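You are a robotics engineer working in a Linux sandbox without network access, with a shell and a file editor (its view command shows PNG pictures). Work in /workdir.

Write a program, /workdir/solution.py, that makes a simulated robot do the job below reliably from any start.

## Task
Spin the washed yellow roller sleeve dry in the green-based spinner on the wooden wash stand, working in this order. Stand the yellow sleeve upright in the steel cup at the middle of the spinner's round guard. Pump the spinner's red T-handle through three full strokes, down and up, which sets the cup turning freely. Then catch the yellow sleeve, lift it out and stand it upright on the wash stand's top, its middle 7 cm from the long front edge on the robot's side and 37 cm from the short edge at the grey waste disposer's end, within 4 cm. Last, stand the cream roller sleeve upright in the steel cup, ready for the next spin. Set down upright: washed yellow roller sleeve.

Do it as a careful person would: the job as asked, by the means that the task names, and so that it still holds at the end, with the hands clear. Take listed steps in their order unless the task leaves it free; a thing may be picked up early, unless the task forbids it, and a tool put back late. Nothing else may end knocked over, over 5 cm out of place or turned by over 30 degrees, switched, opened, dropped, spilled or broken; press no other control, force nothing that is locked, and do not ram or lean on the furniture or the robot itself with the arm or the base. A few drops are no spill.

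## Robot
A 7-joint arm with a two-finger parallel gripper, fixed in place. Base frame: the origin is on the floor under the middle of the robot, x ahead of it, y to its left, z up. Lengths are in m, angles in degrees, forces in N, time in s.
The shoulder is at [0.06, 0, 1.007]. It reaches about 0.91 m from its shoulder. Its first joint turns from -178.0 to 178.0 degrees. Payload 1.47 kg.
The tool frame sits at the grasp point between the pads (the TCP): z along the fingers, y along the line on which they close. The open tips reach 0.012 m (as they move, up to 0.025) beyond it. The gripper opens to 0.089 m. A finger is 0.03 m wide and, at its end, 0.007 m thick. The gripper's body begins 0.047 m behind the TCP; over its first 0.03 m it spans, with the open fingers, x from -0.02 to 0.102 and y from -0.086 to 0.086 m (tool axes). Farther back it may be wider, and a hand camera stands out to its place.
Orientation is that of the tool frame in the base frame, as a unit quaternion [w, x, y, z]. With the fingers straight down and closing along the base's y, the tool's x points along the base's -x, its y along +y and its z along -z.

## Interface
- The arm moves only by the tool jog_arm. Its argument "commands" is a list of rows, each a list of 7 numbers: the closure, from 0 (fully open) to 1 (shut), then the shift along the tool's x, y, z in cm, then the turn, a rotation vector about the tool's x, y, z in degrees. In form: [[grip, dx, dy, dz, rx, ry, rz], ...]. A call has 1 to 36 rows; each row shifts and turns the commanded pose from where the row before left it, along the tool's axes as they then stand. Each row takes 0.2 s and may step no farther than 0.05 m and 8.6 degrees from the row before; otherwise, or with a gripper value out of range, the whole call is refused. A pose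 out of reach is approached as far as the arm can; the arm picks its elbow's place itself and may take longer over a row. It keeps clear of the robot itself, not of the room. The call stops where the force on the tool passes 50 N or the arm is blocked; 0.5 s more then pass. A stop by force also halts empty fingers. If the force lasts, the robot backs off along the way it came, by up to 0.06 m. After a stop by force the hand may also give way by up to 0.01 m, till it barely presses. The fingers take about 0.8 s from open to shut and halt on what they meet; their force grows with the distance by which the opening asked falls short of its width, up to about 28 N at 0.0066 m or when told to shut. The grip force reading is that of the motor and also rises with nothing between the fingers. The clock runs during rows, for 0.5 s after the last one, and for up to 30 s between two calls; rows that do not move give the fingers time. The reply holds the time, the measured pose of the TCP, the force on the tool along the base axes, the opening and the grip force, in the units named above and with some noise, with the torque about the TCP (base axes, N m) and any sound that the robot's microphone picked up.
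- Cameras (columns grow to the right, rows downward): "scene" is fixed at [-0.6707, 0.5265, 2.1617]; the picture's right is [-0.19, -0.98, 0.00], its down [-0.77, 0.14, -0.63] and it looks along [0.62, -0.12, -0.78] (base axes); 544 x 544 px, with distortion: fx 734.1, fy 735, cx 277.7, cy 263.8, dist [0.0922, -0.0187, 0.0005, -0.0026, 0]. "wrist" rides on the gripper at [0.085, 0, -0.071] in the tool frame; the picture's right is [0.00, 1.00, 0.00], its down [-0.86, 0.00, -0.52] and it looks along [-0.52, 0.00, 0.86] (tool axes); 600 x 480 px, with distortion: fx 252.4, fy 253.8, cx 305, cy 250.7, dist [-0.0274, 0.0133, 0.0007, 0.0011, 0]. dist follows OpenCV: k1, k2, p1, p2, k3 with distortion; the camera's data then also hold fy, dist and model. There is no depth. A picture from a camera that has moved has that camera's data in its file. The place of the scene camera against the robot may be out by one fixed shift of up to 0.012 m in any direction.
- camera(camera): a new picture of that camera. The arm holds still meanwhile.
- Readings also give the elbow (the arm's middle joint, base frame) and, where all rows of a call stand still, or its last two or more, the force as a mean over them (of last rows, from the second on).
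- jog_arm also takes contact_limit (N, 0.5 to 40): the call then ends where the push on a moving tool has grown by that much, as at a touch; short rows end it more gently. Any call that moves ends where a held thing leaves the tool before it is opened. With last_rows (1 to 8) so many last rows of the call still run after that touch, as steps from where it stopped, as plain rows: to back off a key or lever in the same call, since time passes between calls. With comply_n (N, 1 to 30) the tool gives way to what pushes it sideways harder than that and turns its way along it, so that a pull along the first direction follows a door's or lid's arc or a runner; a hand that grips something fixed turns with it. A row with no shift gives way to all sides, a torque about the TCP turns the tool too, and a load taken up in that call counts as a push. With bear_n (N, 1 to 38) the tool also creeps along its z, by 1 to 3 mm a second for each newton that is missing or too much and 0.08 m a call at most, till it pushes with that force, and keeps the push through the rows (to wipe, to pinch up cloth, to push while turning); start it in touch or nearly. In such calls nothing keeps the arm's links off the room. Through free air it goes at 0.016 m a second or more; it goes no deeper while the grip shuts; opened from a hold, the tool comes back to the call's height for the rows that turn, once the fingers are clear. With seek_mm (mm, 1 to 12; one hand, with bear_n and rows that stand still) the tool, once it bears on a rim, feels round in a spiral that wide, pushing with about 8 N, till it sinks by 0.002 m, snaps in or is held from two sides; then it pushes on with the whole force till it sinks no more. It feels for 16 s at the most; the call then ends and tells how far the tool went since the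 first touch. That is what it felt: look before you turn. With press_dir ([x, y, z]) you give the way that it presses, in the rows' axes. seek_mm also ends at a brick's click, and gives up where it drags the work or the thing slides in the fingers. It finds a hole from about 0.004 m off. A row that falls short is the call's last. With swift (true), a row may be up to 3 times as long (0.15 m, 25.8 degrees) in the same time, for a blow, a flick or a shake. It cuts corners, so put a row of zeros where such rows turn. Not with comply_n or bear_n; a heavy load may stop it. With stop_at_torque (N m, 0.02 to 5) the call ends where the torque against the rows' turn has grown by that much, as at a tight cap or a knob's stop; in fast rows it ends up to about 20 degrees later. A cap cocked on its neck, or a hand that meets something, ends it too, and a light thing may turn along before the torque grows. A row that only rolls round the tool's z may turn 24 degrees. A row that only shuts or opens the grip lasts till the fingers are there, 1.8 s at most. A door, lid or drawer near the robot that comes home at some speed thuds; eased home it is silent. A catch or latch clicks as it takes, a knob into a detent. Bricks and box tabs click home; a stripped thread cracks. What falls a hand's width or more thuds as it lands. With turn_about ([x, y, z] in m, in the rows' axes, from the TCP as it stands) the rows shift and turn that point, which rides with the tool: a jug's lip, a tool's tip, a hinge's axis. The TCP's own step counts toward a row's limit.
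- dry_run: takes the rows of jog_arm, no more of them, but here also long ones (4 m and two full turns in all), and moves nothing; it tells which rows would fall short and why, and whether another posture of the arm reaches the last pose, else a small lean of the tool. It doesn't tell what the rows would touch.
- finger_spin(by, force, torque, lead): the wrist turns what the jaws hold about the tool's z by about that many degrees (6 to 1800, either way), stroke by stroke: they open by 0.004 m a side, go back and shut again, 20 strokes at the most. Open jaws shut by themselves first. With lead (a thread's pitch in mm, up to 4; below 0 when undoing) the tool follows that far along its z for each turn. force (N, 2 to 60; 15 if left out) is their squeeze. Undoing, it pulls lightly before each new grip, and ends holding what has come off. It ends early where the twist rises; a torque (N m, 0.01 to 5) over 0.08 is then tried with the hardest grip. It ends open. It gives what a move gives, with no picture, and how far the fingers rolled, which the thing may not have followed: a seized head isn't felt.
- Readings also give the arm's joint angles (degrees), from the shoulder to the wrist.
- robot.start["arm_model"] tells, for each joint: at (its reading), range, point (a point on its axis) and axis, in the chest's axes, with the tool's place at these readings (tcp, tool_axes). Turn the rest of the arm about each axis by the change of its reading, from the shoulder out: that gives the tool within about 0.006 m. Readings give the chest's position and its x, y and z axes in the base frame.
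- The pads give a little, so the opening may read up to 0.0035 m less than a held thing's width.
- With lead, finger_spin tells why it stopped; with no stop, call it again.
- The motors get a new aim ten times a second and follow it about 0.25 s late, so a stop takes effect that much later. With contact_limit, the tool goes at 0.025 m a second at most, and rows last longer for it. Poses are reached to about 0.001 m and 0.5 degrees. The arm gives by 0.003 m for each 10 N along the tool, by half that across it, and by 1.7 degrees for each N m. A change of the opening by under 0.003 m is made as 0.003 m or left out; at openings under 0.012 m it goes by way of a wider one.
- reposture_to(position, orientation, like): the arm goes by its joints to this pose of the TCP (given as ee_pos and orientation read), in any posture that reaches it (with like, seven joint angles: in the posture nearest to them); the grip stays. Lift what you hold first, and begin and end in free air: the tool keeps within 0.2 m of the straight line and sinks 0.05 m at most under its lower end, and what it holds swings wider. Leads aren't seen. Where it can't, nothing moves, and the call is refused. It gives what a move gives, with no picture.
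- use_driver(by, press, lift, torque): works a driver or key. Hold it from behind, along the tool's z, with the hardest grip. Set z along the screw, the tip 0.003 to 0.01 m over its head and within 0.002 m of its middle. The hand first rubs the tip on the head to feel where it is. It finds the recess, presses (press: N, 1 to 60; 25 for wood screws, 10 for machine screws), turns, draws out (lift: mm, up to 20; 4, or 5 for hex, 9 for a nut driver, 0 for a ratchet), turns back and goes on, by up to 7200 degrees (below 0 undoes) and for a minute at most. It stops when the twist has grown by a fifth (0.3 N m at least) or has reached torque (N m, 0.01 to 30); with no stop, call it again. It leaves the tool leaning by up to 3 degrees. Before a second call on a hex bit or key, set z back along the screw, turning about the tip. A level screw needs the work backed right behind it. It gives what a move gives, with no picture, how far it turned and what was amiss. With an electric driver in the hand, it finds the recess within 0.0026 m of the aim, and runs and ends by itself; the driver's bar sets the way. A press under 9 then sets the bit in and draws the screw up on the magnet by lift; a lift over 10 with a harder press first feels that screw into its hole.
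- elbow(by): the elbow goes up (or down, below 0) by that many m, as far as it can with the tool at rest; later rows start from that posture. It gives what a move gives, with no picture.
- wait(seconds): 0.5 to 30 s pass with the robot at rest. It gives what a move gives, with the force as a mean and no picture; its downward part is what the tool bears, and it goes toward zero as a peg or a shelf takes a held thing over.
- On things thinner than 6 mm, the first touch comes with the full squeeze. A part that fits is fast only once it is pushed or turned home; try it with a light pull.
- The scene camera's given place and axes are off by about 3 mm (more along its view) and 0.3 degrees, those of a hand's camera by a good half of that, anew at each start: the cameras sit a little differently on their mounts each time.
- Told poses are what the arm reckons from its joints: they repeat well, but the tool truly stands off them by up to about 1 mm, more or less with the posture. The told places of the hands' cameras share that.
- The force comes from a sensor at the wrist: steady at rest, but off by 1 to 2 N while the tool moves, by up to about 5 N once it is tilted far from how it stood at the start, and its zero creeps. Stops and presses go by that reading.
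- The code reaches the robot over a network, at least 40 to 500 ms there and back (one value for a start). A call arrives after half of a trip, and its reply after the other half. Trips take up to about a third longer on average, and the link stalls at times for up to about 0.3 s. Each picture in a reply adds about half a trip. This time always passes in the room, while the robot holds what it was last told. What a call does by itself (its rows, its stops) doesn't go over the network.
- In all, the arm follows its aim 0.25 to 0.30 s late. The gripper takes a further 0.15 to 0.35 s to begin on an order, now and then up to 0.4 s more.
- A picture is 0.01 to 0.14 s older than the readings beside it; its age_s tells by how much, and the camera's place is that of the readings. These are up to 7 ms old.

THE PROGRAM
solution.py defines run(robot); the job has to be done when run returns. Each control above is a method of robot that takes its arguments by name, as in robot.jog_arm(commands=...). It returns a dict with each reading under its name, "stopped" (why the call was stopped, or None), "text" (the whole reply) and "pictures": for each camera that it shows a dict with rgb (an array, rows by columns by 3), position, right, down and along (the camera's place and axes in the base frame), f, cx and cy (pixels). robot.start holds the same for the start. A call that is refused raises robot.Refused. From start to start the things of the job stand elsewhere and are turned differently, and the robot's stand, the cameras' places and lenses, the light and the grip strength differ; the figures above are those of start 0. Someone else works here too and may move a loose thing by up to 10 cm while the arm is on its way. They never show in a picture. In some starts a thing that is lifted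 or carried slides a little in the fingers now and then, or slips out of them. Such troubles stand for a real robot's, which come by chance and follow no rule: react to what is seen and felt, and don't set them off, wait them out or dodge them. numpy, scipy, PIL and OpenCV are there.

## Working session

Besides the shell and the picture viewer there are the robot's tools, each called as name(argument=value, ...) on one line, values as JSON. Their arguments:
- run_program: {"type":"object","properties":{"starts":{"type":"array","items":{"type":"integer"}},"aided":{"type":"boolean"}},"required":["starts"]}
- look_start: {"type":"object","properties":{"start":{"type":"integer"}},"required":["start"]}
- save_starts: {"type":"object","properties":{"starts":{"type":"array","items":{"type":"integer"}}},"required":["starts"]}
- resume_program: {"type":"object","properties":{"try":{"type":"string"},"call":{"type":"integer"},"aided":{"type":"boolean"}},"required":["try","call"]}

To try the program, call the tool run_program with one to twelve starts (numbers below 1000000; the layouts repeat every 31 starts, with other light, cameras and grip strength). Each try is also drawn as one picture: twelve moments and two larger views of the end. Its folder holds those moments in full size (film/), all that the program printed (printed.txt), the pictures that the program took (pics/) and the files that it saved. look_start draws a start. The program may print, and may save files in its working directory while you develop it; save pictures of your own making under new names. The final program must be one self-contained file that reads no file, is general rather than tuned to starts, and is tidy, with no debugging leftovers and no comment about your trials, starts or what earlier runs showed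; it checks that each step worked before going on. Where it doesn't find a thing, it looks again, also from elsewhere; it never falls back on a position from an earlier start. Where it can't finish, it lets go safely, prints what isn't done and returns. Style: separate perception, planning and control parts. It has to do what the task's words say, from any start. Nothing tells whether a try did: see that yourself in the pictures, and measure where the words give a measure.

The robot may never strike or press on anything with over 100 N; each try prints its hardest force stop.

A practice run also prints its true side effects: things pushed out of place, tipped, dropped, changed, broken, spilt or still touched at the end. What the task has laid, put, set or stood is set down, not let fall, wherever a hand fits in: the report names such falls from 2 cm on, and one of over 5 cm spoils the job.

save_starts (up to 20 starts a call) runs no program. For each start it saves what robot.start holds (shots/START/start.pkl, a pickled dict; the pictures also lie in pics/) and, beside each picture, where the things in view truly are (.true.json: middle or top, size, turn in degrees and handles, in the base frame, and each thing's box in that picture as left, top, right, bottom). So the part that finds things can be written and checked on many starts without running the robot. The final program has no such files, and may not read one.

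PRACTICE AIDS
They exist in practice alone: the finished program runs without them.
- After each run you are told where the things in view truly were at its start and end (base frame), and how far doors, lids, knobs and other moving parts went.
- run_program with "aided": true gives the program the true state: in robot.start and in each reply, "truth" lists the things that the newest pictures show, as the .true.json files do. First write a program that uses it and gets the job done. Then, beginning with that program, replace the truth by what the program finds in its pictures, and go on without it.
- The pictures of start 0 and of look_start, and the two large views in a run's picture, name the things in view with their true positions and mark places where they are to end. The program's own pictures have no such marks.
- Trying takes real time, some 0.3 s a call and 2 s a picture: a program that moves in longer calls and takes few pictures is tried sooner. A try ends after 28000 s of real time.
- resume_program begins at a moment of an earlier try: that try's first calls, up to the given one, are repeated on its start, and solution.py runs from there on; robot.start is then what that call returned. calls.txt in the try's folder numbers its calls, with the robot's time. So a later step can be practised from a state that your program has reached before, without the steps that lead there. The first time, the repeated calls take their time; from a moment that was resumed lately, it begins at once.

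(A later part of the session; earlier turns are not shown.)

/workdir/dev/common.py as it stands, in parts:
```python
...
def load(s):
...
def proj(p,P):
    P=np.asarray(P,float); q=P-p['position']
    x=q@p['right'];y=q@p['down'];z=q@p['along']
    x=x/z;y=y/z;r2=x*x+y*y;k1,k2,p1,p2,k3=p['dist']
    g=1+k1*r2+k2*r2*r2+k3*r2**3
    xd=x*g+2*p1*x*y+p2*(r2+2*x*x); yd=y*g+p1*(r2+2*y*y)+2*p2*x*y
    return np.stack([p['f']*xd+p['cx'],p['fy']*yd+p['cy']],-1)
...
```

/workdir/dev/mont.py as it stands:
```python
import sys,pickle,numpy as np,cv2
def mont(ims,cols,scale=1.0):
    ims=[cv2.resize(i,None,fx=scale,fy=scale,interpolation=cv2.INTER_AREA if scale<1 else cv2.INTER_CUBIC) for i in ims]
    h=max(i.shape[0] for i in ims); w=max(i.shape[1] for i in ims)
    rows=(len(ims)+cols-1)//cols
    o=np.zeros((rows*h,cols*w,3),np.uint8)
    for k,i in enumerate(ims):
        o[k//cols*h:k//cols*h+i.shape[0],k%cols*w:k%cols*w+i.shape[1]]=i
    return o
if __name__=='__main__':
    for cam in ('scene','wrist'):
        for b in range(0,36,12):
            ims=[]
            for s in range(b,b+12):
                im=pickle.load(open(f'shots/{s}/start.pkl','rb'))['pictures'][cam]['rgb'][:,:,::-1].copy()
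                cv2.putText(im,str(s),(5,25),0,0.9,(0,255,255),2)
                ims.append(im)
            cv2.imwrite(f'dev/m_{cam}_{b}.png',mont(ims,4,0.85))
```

View /workdir/dev/o.png

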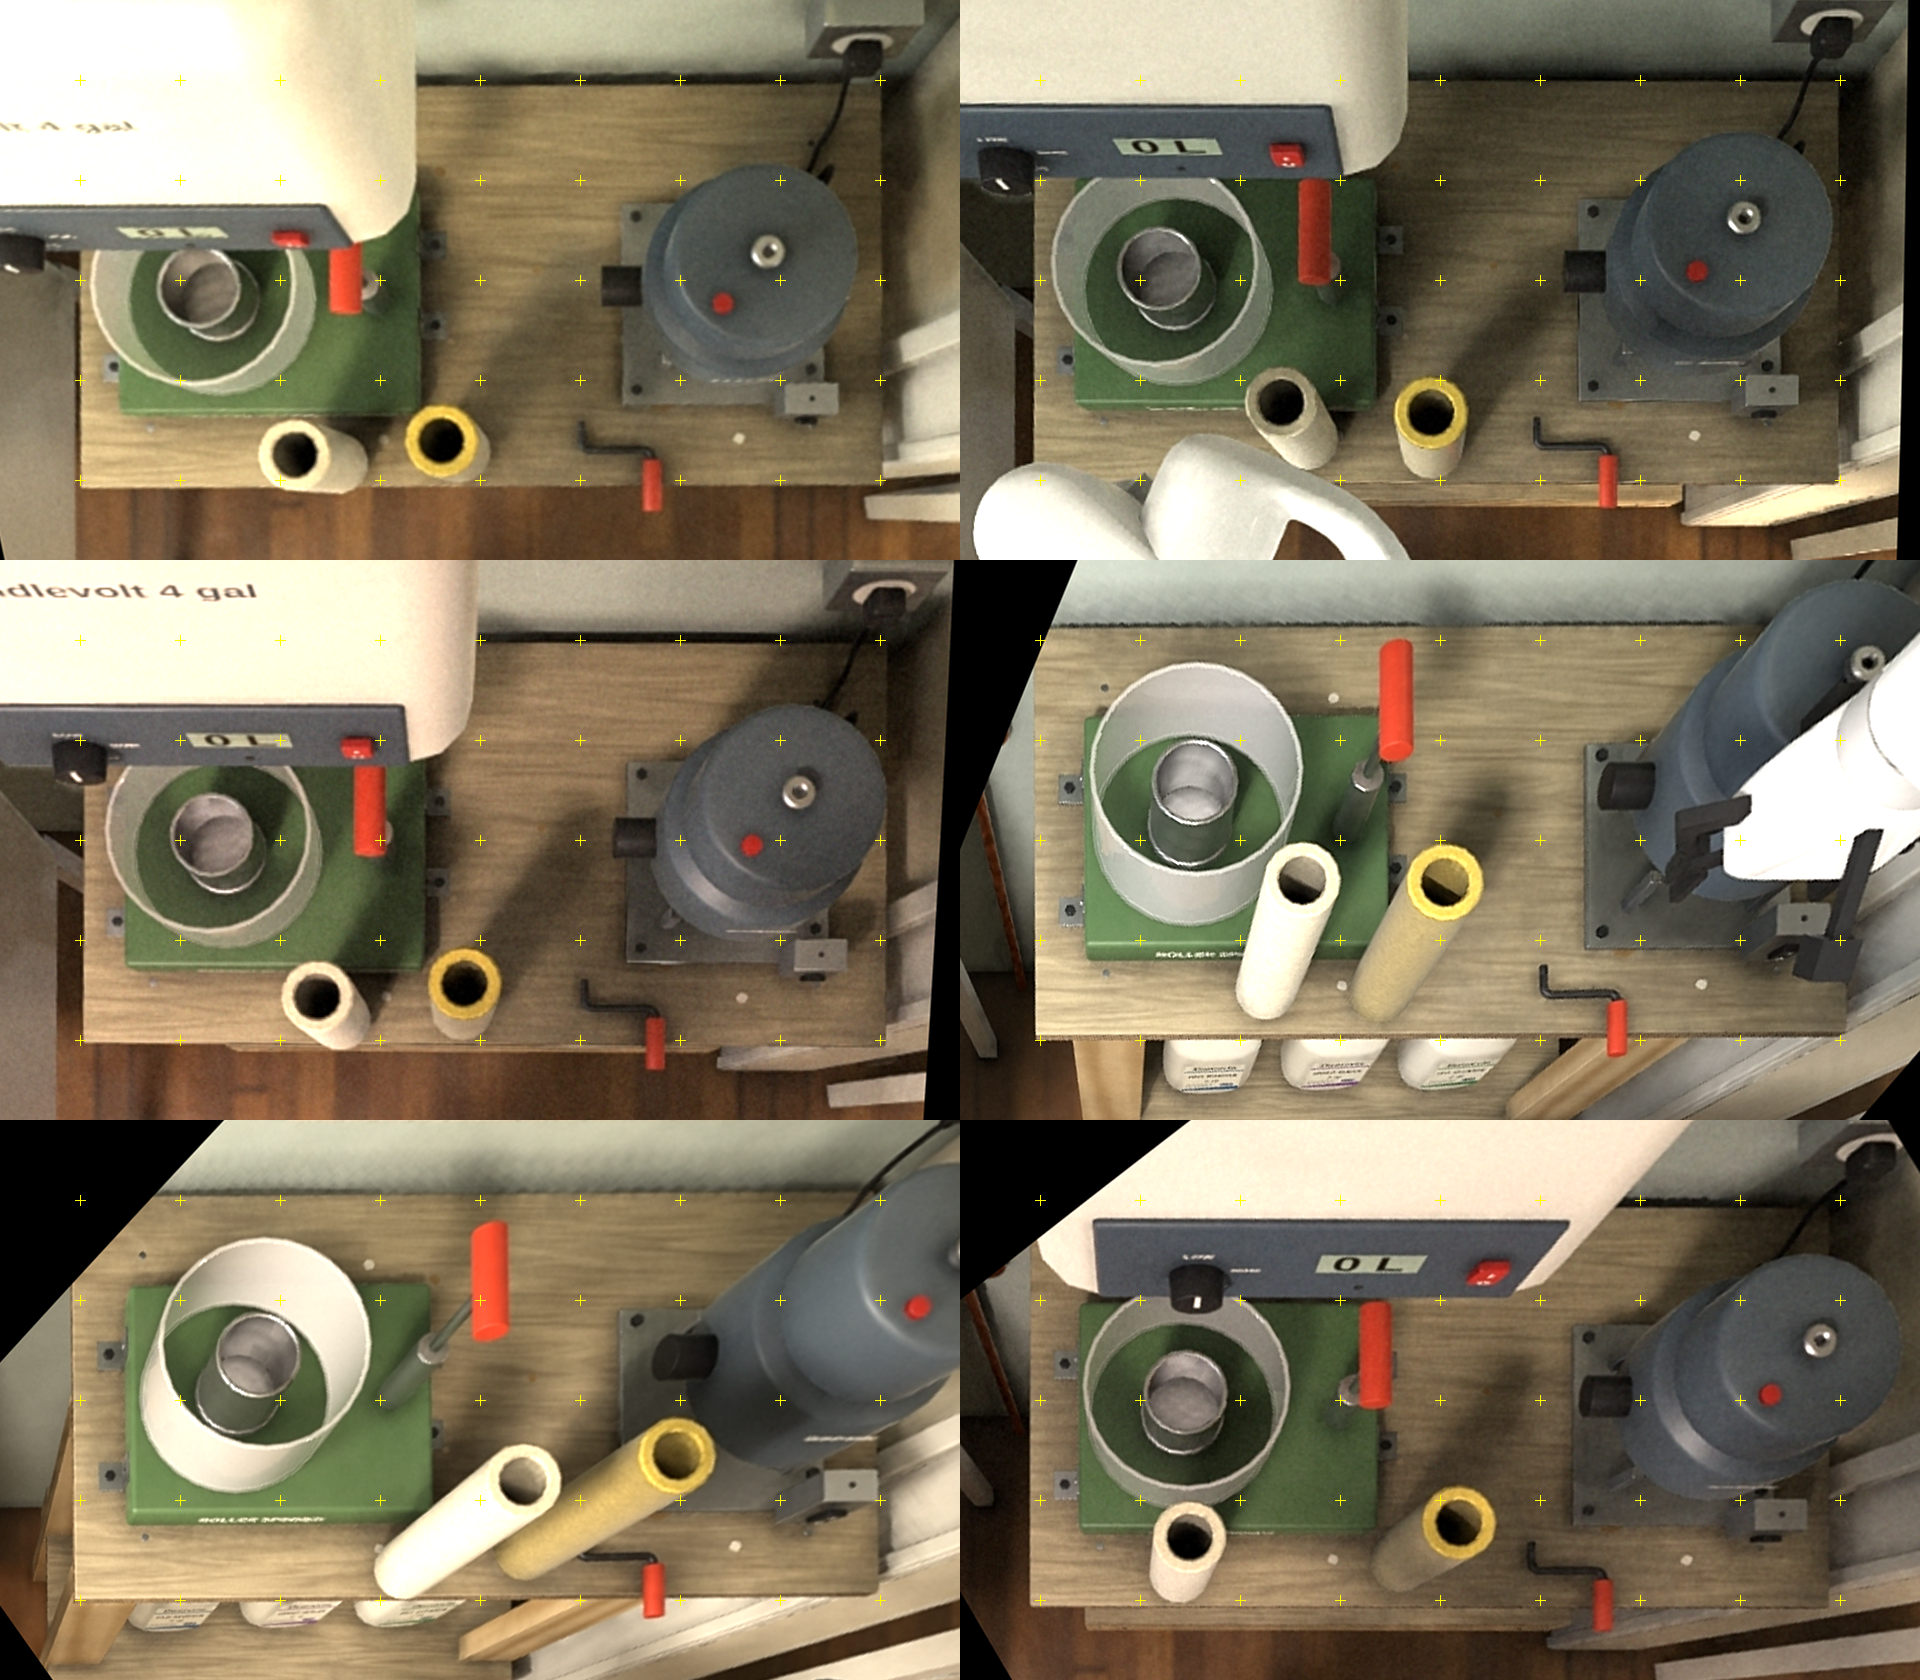

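```bash
cd /workdir/dev; cat > wire.py <<'E'
from common import *
from mont import mont
import sys
def circ(cx,cy,z,r,n=48):
    a=np.linspace(0,2*np.pi,n+1);return np.stack([cx+r*np.cos(a),cy+r*np.sin(a),0*a+z],1)
def box(x0,x1,y0,y1,z0,z1):
    L=[]
    for z in (z0,z1): L.append(np.array([[x0,y0,z],[x1,y0,z],[x1,y1,z],[x0,y1,z],[x0,y0,z]]))
    for x in (x0,x1):
        for y in (y0,y1): L.append(np.array([[x,y,z0],[x,y,z1]]))
    return L
def circy(x,y,z,r,n=24):
    a=np.linspace(0,2*np.pi,n+1);return np.stack([x+r*np.cos(a),y+0*a,z+r*np.sin(a)],1)
def model():
    M=box(-.4,.4,-.2,.2,.875,.9)
    M+=box(-.355,-.055,-.125,.105,.9,.935)
    M+=[circ(-.25,-.02,1.035,.092),circ(-.25,-.02,.935,.092),circ(-.25,-.02,1.015,.036),circ(-.25,-.02,.952,.036)]
    M+=[circy(-.1,-.065,1.143,.0125),circy(-.1,.025,1.143,.0125)]
    M+=box(-.37,-.03,-.055,.21,1.34,1.76)
    M+=[circ(.24,-.02,1.16,.075),circ(.24,-.02,1.07,.09),circ(.24,-.02,.97,.09)]+box(.14,.34,-.12,.08,.9,.906)
    return M
def draw(p,R,c,M,sc=2,col=(0,255,255)):
    im=cv2.resize(p['rgb'][:,:,::-1],None,fx=sc,fy=sc,interpolation=cv2.INTER_CUBIC)
    for L in M:
        L=np.concatenate([np.linspace(a,b,6) for a,b in zip(L[:-1],L[1:])])
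        P=L@R.T+c
        q=(P-p['position']); z=q@p['along']
        ok=(z>0.02)&(np.linalg.norm(q,axis=1)<z*2.2)
        uv=(proj(p,P)+0.5)*sc-0.5
        for i in range(len(uv)-1):
            if ok[i] and ok[i+1]: cv2.line(im,tuple((uv[i]*16).astype(int)),tuple((uv[i+1]*16).astype(int)),col,1,cv2.LINE_AA,4)
    return im
if __name__=='__main__':
    ims=[]
    for s in map(int,sys.argv[1:]):
        d,th,R,c=load(s)
        ims.append(draw(d['pictures']['scene'],R,c,model(),1.7))
    cv2.imwrite('o.png',mont(ims,2))
E
python3 wire.py 25 2 14 26
```

```text
(no output)
```

View /workdir/dev/o.png

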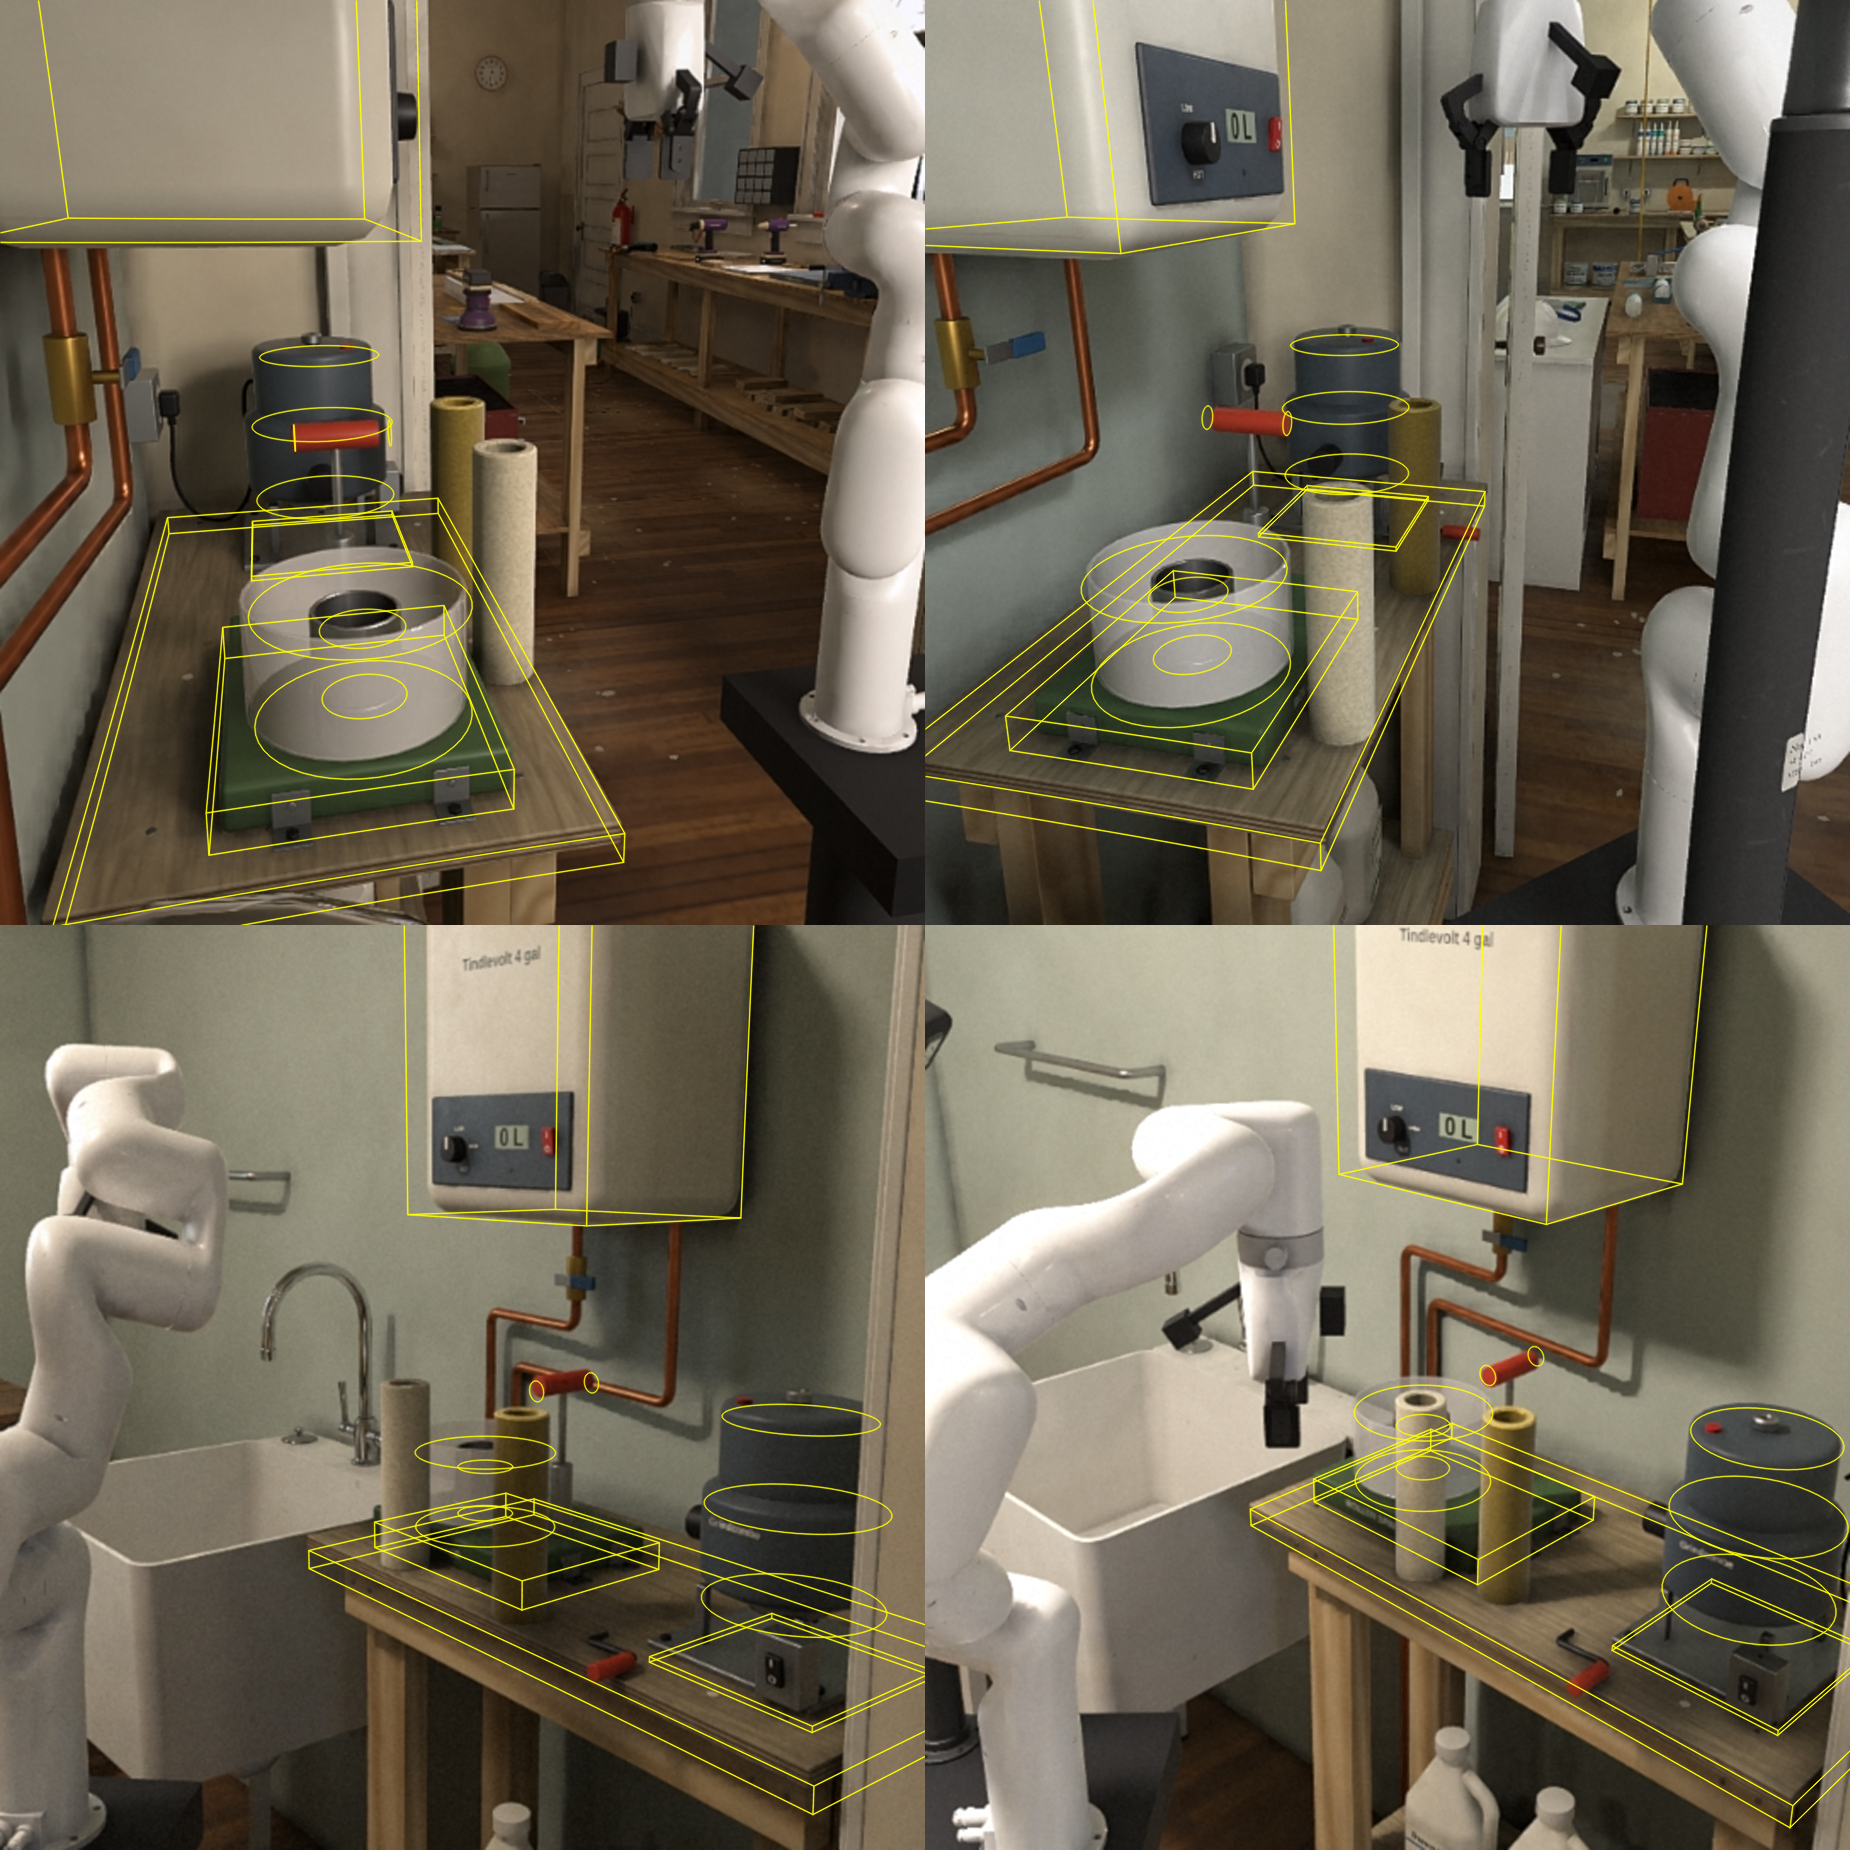

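```bash
cd /workdir/dev; cat > hand.py <<'E'
from common import *
from mont import mont
from wire import box,circ
from scipy.spatial.transform import Rotation as Rot
import sys
def view(p,Rt,t,M,size=620,span=0.40):
    # virtual camera at same position looking at hand
    ctr=t+Rt@[0.02,0,-0.13]
    a=ctr-p['position'];dist=np.linalg.norm(a);a/=dist
    dn=Rt[:,2]-a*(a@Rt[:,2]);dn/=np.linalg.norm(dn);r=np.cross(dn,a)
    f=size*dist/span
    u,v=np.meshgrid(np.arange(size)-size/2,np.arange(size)-size/2)
    P=p['position']+a+u[...,None]/f*r+v[...,None]/f*dn
    uv=proj(p,P).astype(np.float32)
    im=cv2.remap(p['rgb'][:,:,::-1],uv[...,0],uv[...,1],cv2.INTER_CUBIC)
    im=(255*(im/255.)**0.7).astype(np.uint8)
    for L in M:
        q=L@Rt.T+t-p['position']
        uv=np.stack([q@r,q@dn],1)/(q@a)[:,None]*f+size/2
        cv2.polylines(im,[(uv*16).astype(np.int32)],False,(0,255,255),1,cv2.LINE_AA,4)
    cv2.putText(im,str(np.round(Rt.T@a,2)),(5,20),0,0.6,(0,255,0),2)
    return im
def model():
    M=box(-.015,.015,.0445,.052,-.025,.012)+box(-.015,.015,-.052,-.0445,-.025,.012)
    M+=box(-.02,.02,-.05,.05,-.077,-.047)+box(-.0375,.0375,-.05,.05,-.15,-.077)
    M+=box(.07,.102,-.02,.02,-.095,-.06)
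    M+=[circ(0,0,-.15,.04),circ(0,0,-.247,.04)]
    return M
if __name__=='__main__':
    ims=[]
    for s in map(int,sys.argv[1:]):
        d,th,R,c=load(s);q=d['orientation']
        Rt=Rot.from_quat(q[1:]+q[:1]).as_matrix()
        ims.append(view(d['pictures']['scene'],Rt,np.array(d['ee_pos']),model()))
    cv2.imwrite('o.png',mont(ims,3))
E
python3 hand.py 3 11 26 28 25 13
```

```text
(no output)
```

View /workdir/dev/o.png

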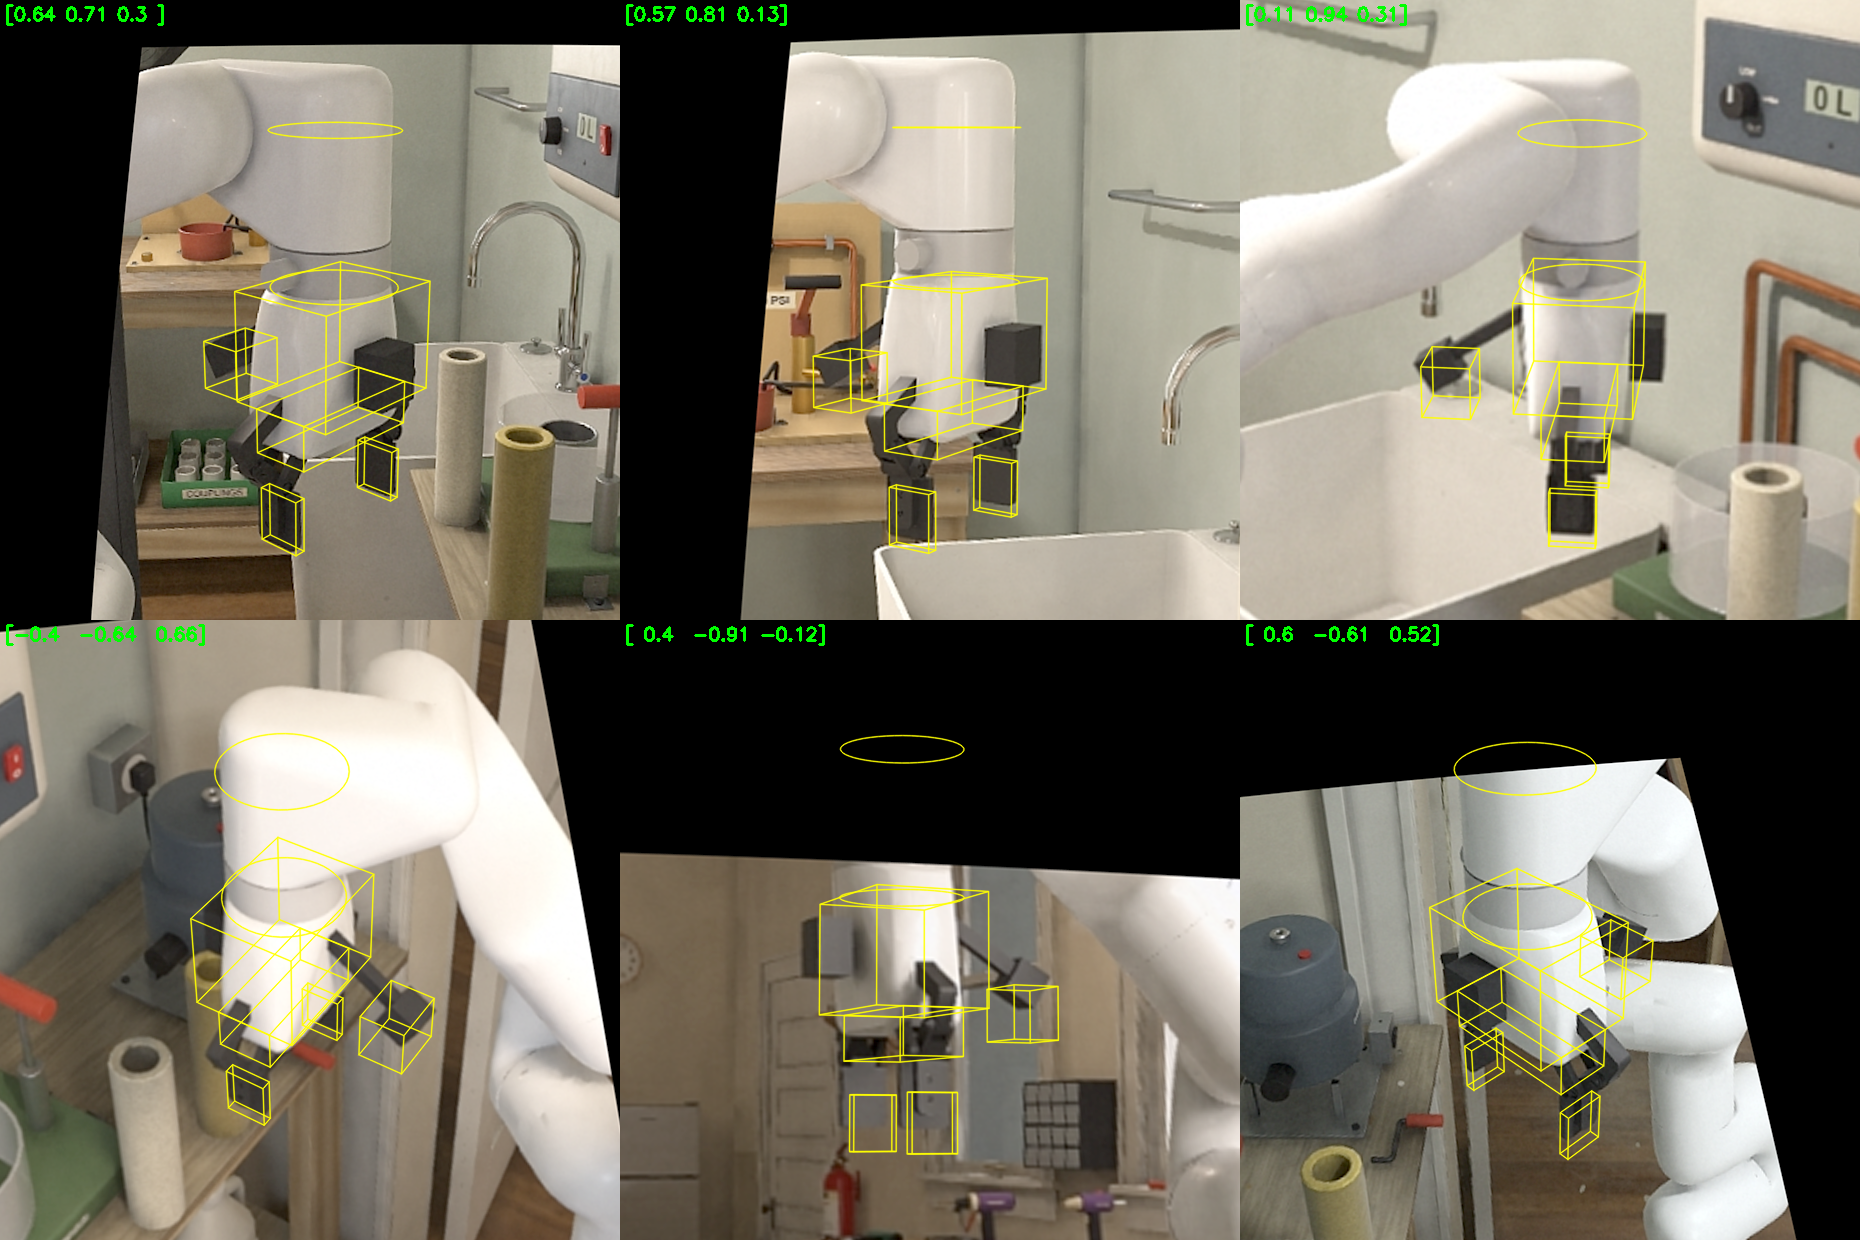

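```bash
cd /workdir/dev; cat > kin.py <<'E'
import numpy as np
from scipy.spatial.transform import Rotation as Rot
def rot_of(q): return Rot.from_quat([q[1],q[2],q[3],q[0]]).as_matrix()
def quat_of(R):
    x,y,z,w=Rot.from_matrix(R).as_quat(); return [float(w),float(x),float(y),float(z)]
def skew(a): return np.array([[0,-a[2],a[1]],[a[2],0,-a[0]],[-a[1],a[0],0]])
class Arm:
    def __init__(s,start):
        m=start['arm_model']; chest=np.array(start['chest position']); A=np.array(start['chest axes']).T
        s.at=np.radians(m['at']); s.lim=np.radians(m['range'])
        s.pt=np.array(m['point'])@A.T+chest; s.ax=np.array(m['axis'])@A.T; s.ax/=np.linalg.norm(s.ax,axis=1)[:,None]
        s.tcp=A@m['tcp']+chest; s.R=Rot.from_matrix(A@np.array(m['tool_axes']).T).as_matrix()
        s.K=np.array([skew(a) for a in s.ax]); s.K2=s.K@s.K
    def chain(s,q):
        q=np.atleast_2d(q); d=q-s.at; n=len(q)
        R=np.tile(np.eye(3),(n,1,1)); t=np.zeros((n,3)); Rs=[];ts=[]
        for i in range(7):
            Ri=np.eye(3)+np.sin(d[:,i])[:,None,None]*s.K[i]+(1-np.cos(d[:,i]))[:,None,None]*s.K2[i]
            ti=s.pt[i]-Ri@s.pt[i]
            t=t+np.einsum('nij,nj->ni',R,ti); R=R@Ri
            Rs.append(R);ts.append(t)
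        return np.stack(Rs,1),np.stack(ts,1)
    def fk(s,q):
        R,t=s.chain(q)
        P=np.einsum('nkij,kj->nki',R,s.pt)+t; A=np.einsum('nkij,kj->nki',R,s.ax)
        p=R[:,6]@s.tcp+t[:,6]; Rt=R[:,6]@s.R
        return p,Rt,P,A
    def jac(s,q):
        p,Rt,P,A=s.fk(q)
        J=np.concatenate([np.cross(A,p[:,None]-P),A],2).transpose(0,2,1)
        return p,Rt,J
    def ik(s,q,p,R,it=30,margin=0.0):
        q=np.array(np.atleast_2d(q),float)
        for _ in range(it):
            p0,R0,J=s.jac(q)
            e=np.concatenate([p-p0,Rot.from_matrix(R@R0.transpose(0,2,1)).as_rotvec()],1)
            dq=np.einsum('nji,nj->ni',J,np.linalg.solve(J@J.transpose(0,2,1)+1e-4*np.eye(6),e[...,None])[...,0])
            dq*=np.minimum(1,0.4/(np.abs(dq).max(1)+1e-9))[:,None]
            q=np.clip(q+dq,s.lim[:,0]+margin,s.lim[:,1]-margin)
        return q,np.linalg.norm(e*[1,1,1,.2,.2,.2],axis=1)
if __name__=='__main__':
    from common import load
    np.set_printoptions(precision=4,suppress=True)
    a=Arm(load(0)[0])
    p,R,P,A=a.fk(np.zeros(7)); print(p,R,P,A,sep='\n')
    for s in range(1,40,3):
        d=load(s)[0]; p,R,_,_=a.fk(np.radians(d['arm_model']['at'])); print(s,d['joint angles'],p[0]-d['ee_pos'])
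E
python3 kin.py
cat > study.py <<'E'
import numpy as np
def toolR(th,psi,side):
    th,psi=np.radians([th,psi])
    h=np.array([-np.sin(psi),np.cos(psi),0])  # psi>0: hand comes from +x side
    z=h*np.cos(th)+[0,0,-np.sin(th)]; x=side*(h*np.sin(th)+[0,0,np.cos(th)])
    return np.stack([x,np.cross(z,x),z],1)
def grid(x0,x1,y0,y1,z0,z1,st=0.012):
    g=[np.linspace(a,b,max(2,int(np.ceil((b-a)/st))+1)) for a,b in ((x0,x1),(y0,y1),(z0,z1))]
    return np.stack(np.meshgrid(*g),-1).reshape(-1,3)
def hand(gap):
    g=gap/2
    P=[grid(-.015,.015,g,g+.008,-.03,.02),grid(-.015,.015,-g-.008,-g,-.03,.02),
       grid(-.015,.015,g,g+.035,-.085,-.035),grid(-.015,.015,-g-.035,-g,-.085,-.035),
       grid(-.022,.022,-.052,.052,-.08,-.047),grid(-.03,.03,-.052,.052,-.115,-.08),grid(-.035,.035,-.04,.04,-.29,-.115),
       grid(-.053,-.03,-.016,.016,-.127,-.083),grid(.072,.105,-.015,.015,-.1,-.065),np.linspace([.035,0,-.125],[.09,0,-.085],8)]
    return np.concatenate(P)
def sbox(P,lo,hi,r=0):
    lo=np.array(lo)+r;hi=np.array(hi)-r
    d=np.maximum(lo-P,P-hi);return np.linalg.norm(np.maximum(d,0),axis=1)+np.minimum(d.max(1),0)-r
def scyl(P,x,y,r,z0,z1):
    d=np.stack([np.hypot(P[:,0]-x,P[:,1]-y)-r,np.maximum(z0-P[:,2],P[:,2]-z1)],1);return np.linalg.norm(np.maximum(d,0),axis=1)+np.minimum(d.max(1),0)
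def room(P):
    return np.min([sbox(P,[-.355,-.056,1.337],[-.045,.22,1.8]),sbox(P,[-.285,-.08,1.38],[-.235,0,1.43]),scyl(P,-.25,-.02,.093,.9,1.05),sbox(P,[-.113,-.066,1.13],[-.087,.026,1.156]),scyl(P,-.1,-.02,.008,.9,1.14)],0)
if __name__=='__main__':
  H=hand(0.08)
  for side in (1,-1):
    for th in (0,10,20,30,40,50):
      for h in (0.14,0.16,0.18,0.2):
        res=[]
        psis=np.arange(-70,71,10)
        base=[];Ps=[]
        for psi in psis:
            R=toolR(th,psi,side);Q=H@R.T
            P=np.concatenate([Q+[-.25,-.02,z+h] for z in (0.952,1.0,1.042)]+[Q+np.array([-.25,-.02,1.064+h])-0.035*R[:,2]*[1,1,0]/np.cos(np.radians(th))])
            base.append(room(P).min());Ps.append(P)
        for cx in (-.36,-.3,-.25,-.2,-.14):
            c=[min(b,scyl(P,cx,-.16,.03,.9,1.128).min()) for b,P in zip(base,Ps)]
            res.append('%4.0f@%3d'%(max(c)*1000,psis[np.argmax(c)]))
        print(side,th,h,'free %4.0f'%(max(base)*1000),*res)
E
python3 study.py
```

```text
[[-0.0409 -0.0001  1.8892]]
[[[-1.      0.0003  0.0002]
  [-0.0003 -1.     -0.    ]
  [ 0.0002 -0.      1.    ]]]
[[[ 0.06    0.      1.007 ]
  [ 0.06    0.      1.007 ]
  [ 0.06    0.      1.3   ]
  [ 0.1125  0.      1.3   ]
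  [ 0.035   0.      1.6424]
  [ 0.035   0.      1.6424]
  [-0.041  -0.      1.7394]]]
[[[ 0.      0.      1.    ]
  [-0.0004  1.      0.    ]
  [ 0.     -0.      1.    ]
  [-0.0003  1.      0.    ]
  [ 0.0001 -0.      1.    ]
  [-0.0003  1.      0.    ]
  [ 0.0002 -0.      1.    ]]]
1 [54.2, 2.3, -0.8, 33.9, 0.0, 143.6, -126.5] [ 0.     -0.0001  0.0001]
4 [-35.5, -2.7, 9.0, 40.7, 0.8, 141.9, 154.1] [-0. -0. -0.]
7 [44.4, -33.7, -18.4, 100.1, -10.8, 111.8, -155.1] [-0.0001  0.0001  0.0001]
10 [41.1, -1.0, -2.4, 38.5, -0.1, 142.3, -141.4] [-0.0001  0.0002  0.    ]
13 [81.0, -9.2, -56.6, 41.5, -12.8, 142.9, -165.5] [ 0.0001  0.0003 -0.    ]
16 [80.8, -9.2, -56.7, 41.4, -12.9, 142.8, -165.8] [ 0.      0.0003 -0.    ]
19 [-38.6, 0.8, -9.0, 36.1, 0.1, 142.9, 132.7] [ 0.0001  0.0002 -0.0002]
22 [53.5, -36.8, -24.5, 99.7, -15.6, 113.6, -153.1] [ 0.0001 -0.      0.0001]
25 [-41.2, -3.4, 17.6, 41.5, 1.8, 141.6, 157.9] [ 0.      0.0001 -0.    ]
28 [107.6, -11.7, -61.5, 40.3, -17.7, 144.0, -147.7] [0.0001 0.0003 0.0001]
31 [45.9, -0.3, -4.0, 37.8, -0.1, 142.7, -138.2] [ 0.0003 -0.     -0.0001]
34 [44.5, -33.6, -18.2, 100.1, -10.7, 111.8, -154.9] [ 0.0001  0.0001 -0.0002]
37 [48.7, 3.3, 9.0, 32.6, -0.9, 144.1, -123.1] [-0.0002  0.0002 -0.0002]
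1 0 0.14 free  -10  -10@ 20  -10@-50  -10@-50  -10@-50  -10@-50
1 0 0.16 free    9    9@-10    9@ 30    8@-60    9@-50    9@-50
1 0 0.18 free   29   29@  0   11@ 40    3@-50   11@-40   29@  0
1 0 0.2 free   29   29@  0   13@ 30    4@-40   13@-30   29@  0
1 10 0.14 free    4    4@-70    4@-70    4@-70    4@-70    4@-70
1 10 0.16 free   23   23@  0   16@ 40    2@-50   16@-40   23@  0
1 10 0.18 free   10   10@  0    2@ 20   -2@-40    2@-20   10@  0
1 10 0.2 free   10   10@  0    6@ 10    2@-20    6@-10   10@  0
1 20 0.14 free   21   21@  0   12@ 40    3@ 50   12@-40   21@-10
1 20 0.16 free   10   10@  0    6@ 30   -1@-40    6@-30   10@  0
1 20 0.18 free   -6   -6@-10   -6@  0   -6@  0   -6@-10   -6@-10
1 20 0.2 free  -11  -11@  0  -11@  0  -11@  0  -11@  0  -11@  0
1 30 0.14 free   10   10@  0    6@ 20   -0@-40    6@-20   10@  0
1 30 0.16 free   -2   -2@  0   -2@  0   -6@-20   -2@  0   -2@  0
1 30 0.18 free  -14  -14@  0  -14@  0  -14@  0  -14@  0  -14@  0
1 30 0.2 free  -28  -28@-20  -28@-20  -28@-20  -28@-20  -28@-20
1 40 0.14 free   -1   -1@  0   -1@  0   -4@  0   -1@  0   -1@  0
1 40 0.16 free  -10  -10@  0  -10@  0  -10@  0  -10@  0  -10@  0
1 40 0.18 free  -27  -27@  0  -27@  0  -27@  0  -27@  0  -27@  0
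1 40 0.2 free  -36  -36@  0  -36@  0  -36@  0  -36@  0  -36@  0
1 50 0.14 free  -11  -11@-70  -11@-70  -11@-70  -11@-70  -11@-70
1 50 0.16 free  -22  -22@-10  -22@-10  -22@-10  -22@-10  -22@-10
1 50 0.18 free  -32  -32@  0  -32@  0  -32@  0  -32@  0  -32@  0
1 50 0.2 free  -49  -49@-70  -49@-70  -49@-70  -49@-70  -49@-70
-1 0 0.14 free  -28  -28@-40  -28@-40  -28@-40  -28@-40  -28@-40
-1 0 0.16 free  -28  -28@-40  -28@-40  -28@-40  -28@-40  -28@-40
-1 0 0.18 free  -23  -23@-70  -23@-70  -23@-70  -23@-70  -23@-70
-1 0 0.2 free   -3   -3@-70   -3@-70   -3@-70   -3@-70   -3@-70
-1 10 0.14 free  -16  -16@  0  -16@ 20  -16@ 30  -16@ 60  -16@  0
-1 10 0.16 free  -13  -13@-60  -13@-60  -13@-60  -13@-60  -13@-60
-1 10 0.18 free  -10  -10@-70  -10@-70  -10@-70  -10@-70  -10@-70
-1 10 0.2 free   10   10@-50   10@-50   10@-50   10@-50   10@-50
-1 20 0.14 free   -3   -3@-70   -3@-70   -3@-70   -3@-70   -3@-70
-1 20 0.16 free    0    0@-20    0@-70    0@-70    0@-20    0@-20
-1 20 0.18 free    7    7@-50    7@-50    7@-50    7@-50    7@-50
-1 20 0.2 free   26   26@  0   26@ 10   19@-30   26@-10   26@  0
-1 30 0.14 free    6    6@-50    6@ 50    6@-70    6@-50    6@-50
-1 30 0.16 free   16   16@  0   16@ 30   11@-50   16@-30   16@-30
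-1 30 0.18 free   28   28@  0   26@ 10   20@-30   26@-10   28@  0
-1 30 0.2 free   12   12@  0   10@ 10    4@-30   10@-10   12@  0
-1 40 0.14 free   18   18@-10   18@ 40   11@-70   18@-50   18@-50
-1 40 0.16 free   27   27@  0   25@ 10   17@-30   25@-10   27@  0
-1 40 0.18 free   12   12@  0   10@ 10    3@-30   10@-10   12@  0
-1 40 0.2 free    1    1@  0    1@  0   -6@-20    1@  0    1@  0
-1 50 0.14 free   17   17@-20   17@ 10   14@-30   17@-20   17@-20
-1 50 0.16 free    6    6@  0    5@  0    4@-30    5@  0    6@  0
-1 50 0.18 free   -2   -2@  0   -2@  0   -8@-20   -2@  0   -2@  0
-1 50 0.2 free  -11  -11@  0  -11@  0  -11@  0  -11@  0  -11@  0
```

```bash
cd /workdir/dev; cat > armviz.py <<'E'
from common import *
from mont import mont
from wire import box,circ,draw
from kin import *
import sys
# capsules in the zero pose, relative to the shoulder: link, a, b, r
CAPS=[(0,(0,0,-.1),(0,.03,0),.05),(0,(0,0,0),(0,.06,0),.055),
      (1,(0,-.03,0),(0,-.05,0),.055),(1,(0,-.04,0),(0,0,.16),.05),
      (2,(0,0,.16),(.04,-.03,.28),.05),(2,(.0525,-.05,.293),(.0525,.05,.293),.052),
      (3,(.0525,.055,.293),(-.025,.04,.39),.045),(3,(-.025,.04,.39),(-.025,0,.46),.045),
      (4,(-.025,0,.46),(-.025,-.04,.6),.045),(4,(-.025,-.04,.6355),(-.025,.03,.6355),.045),
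      (5,(-.025,0,.6355),(-.101,0,.6355),.045),(5,(-.101,0,.6355),(-.101,0,.72),.04)]
def spheres(a,q):
    R0,t0=a.chain(np.zeros(7));R,t=a.chain(q);out=[]
    for l,p0,p1,r in CAPS:
        for p in np.linspace(p0,p1,3)+a.pt[0]:
            ref=R0[0,l].T@(p-t0[0,l]); out.append((R[0,l]@ref+t[0,l],r,l))
    return out
if __name__=='__main__':
  ims=[]
  for s in map(int,sys.argv[1:]):
    d,th,R,c=load(s);a=Arm(d);p=d['pictures']['scene']
    M=box(-.2,.16,-.18,.18,.70,.74)+[circ(-.14,.12,z,.03) for z in (.74,1,1.2,1.4)]+box(-.17,-.07,.02,.22,1.45,1.53)+[circ(.06,0,.74,.063)]
    im=draw(p,np.eye(3),np.zeros(3),M,1.2)
    for x,r,l in spheres(a,a.at):
        uv=(proj(p,x)+.5)*1.2;z=(x-p['position'])@p['along']
        cv2.circle(im,tuple(uv.astype(int)),int(r*p['f']/z*1.2),[(255,0,0),(0,200,0),(0,0,255)][l%3],1,cv2.LINE_AA)
    ims.append(im)
  cv2.imwrite('o.png',mont(ims,3))
E
python3 armviz.py 0 27 29 26 12 15
```

```text
(no output)
```

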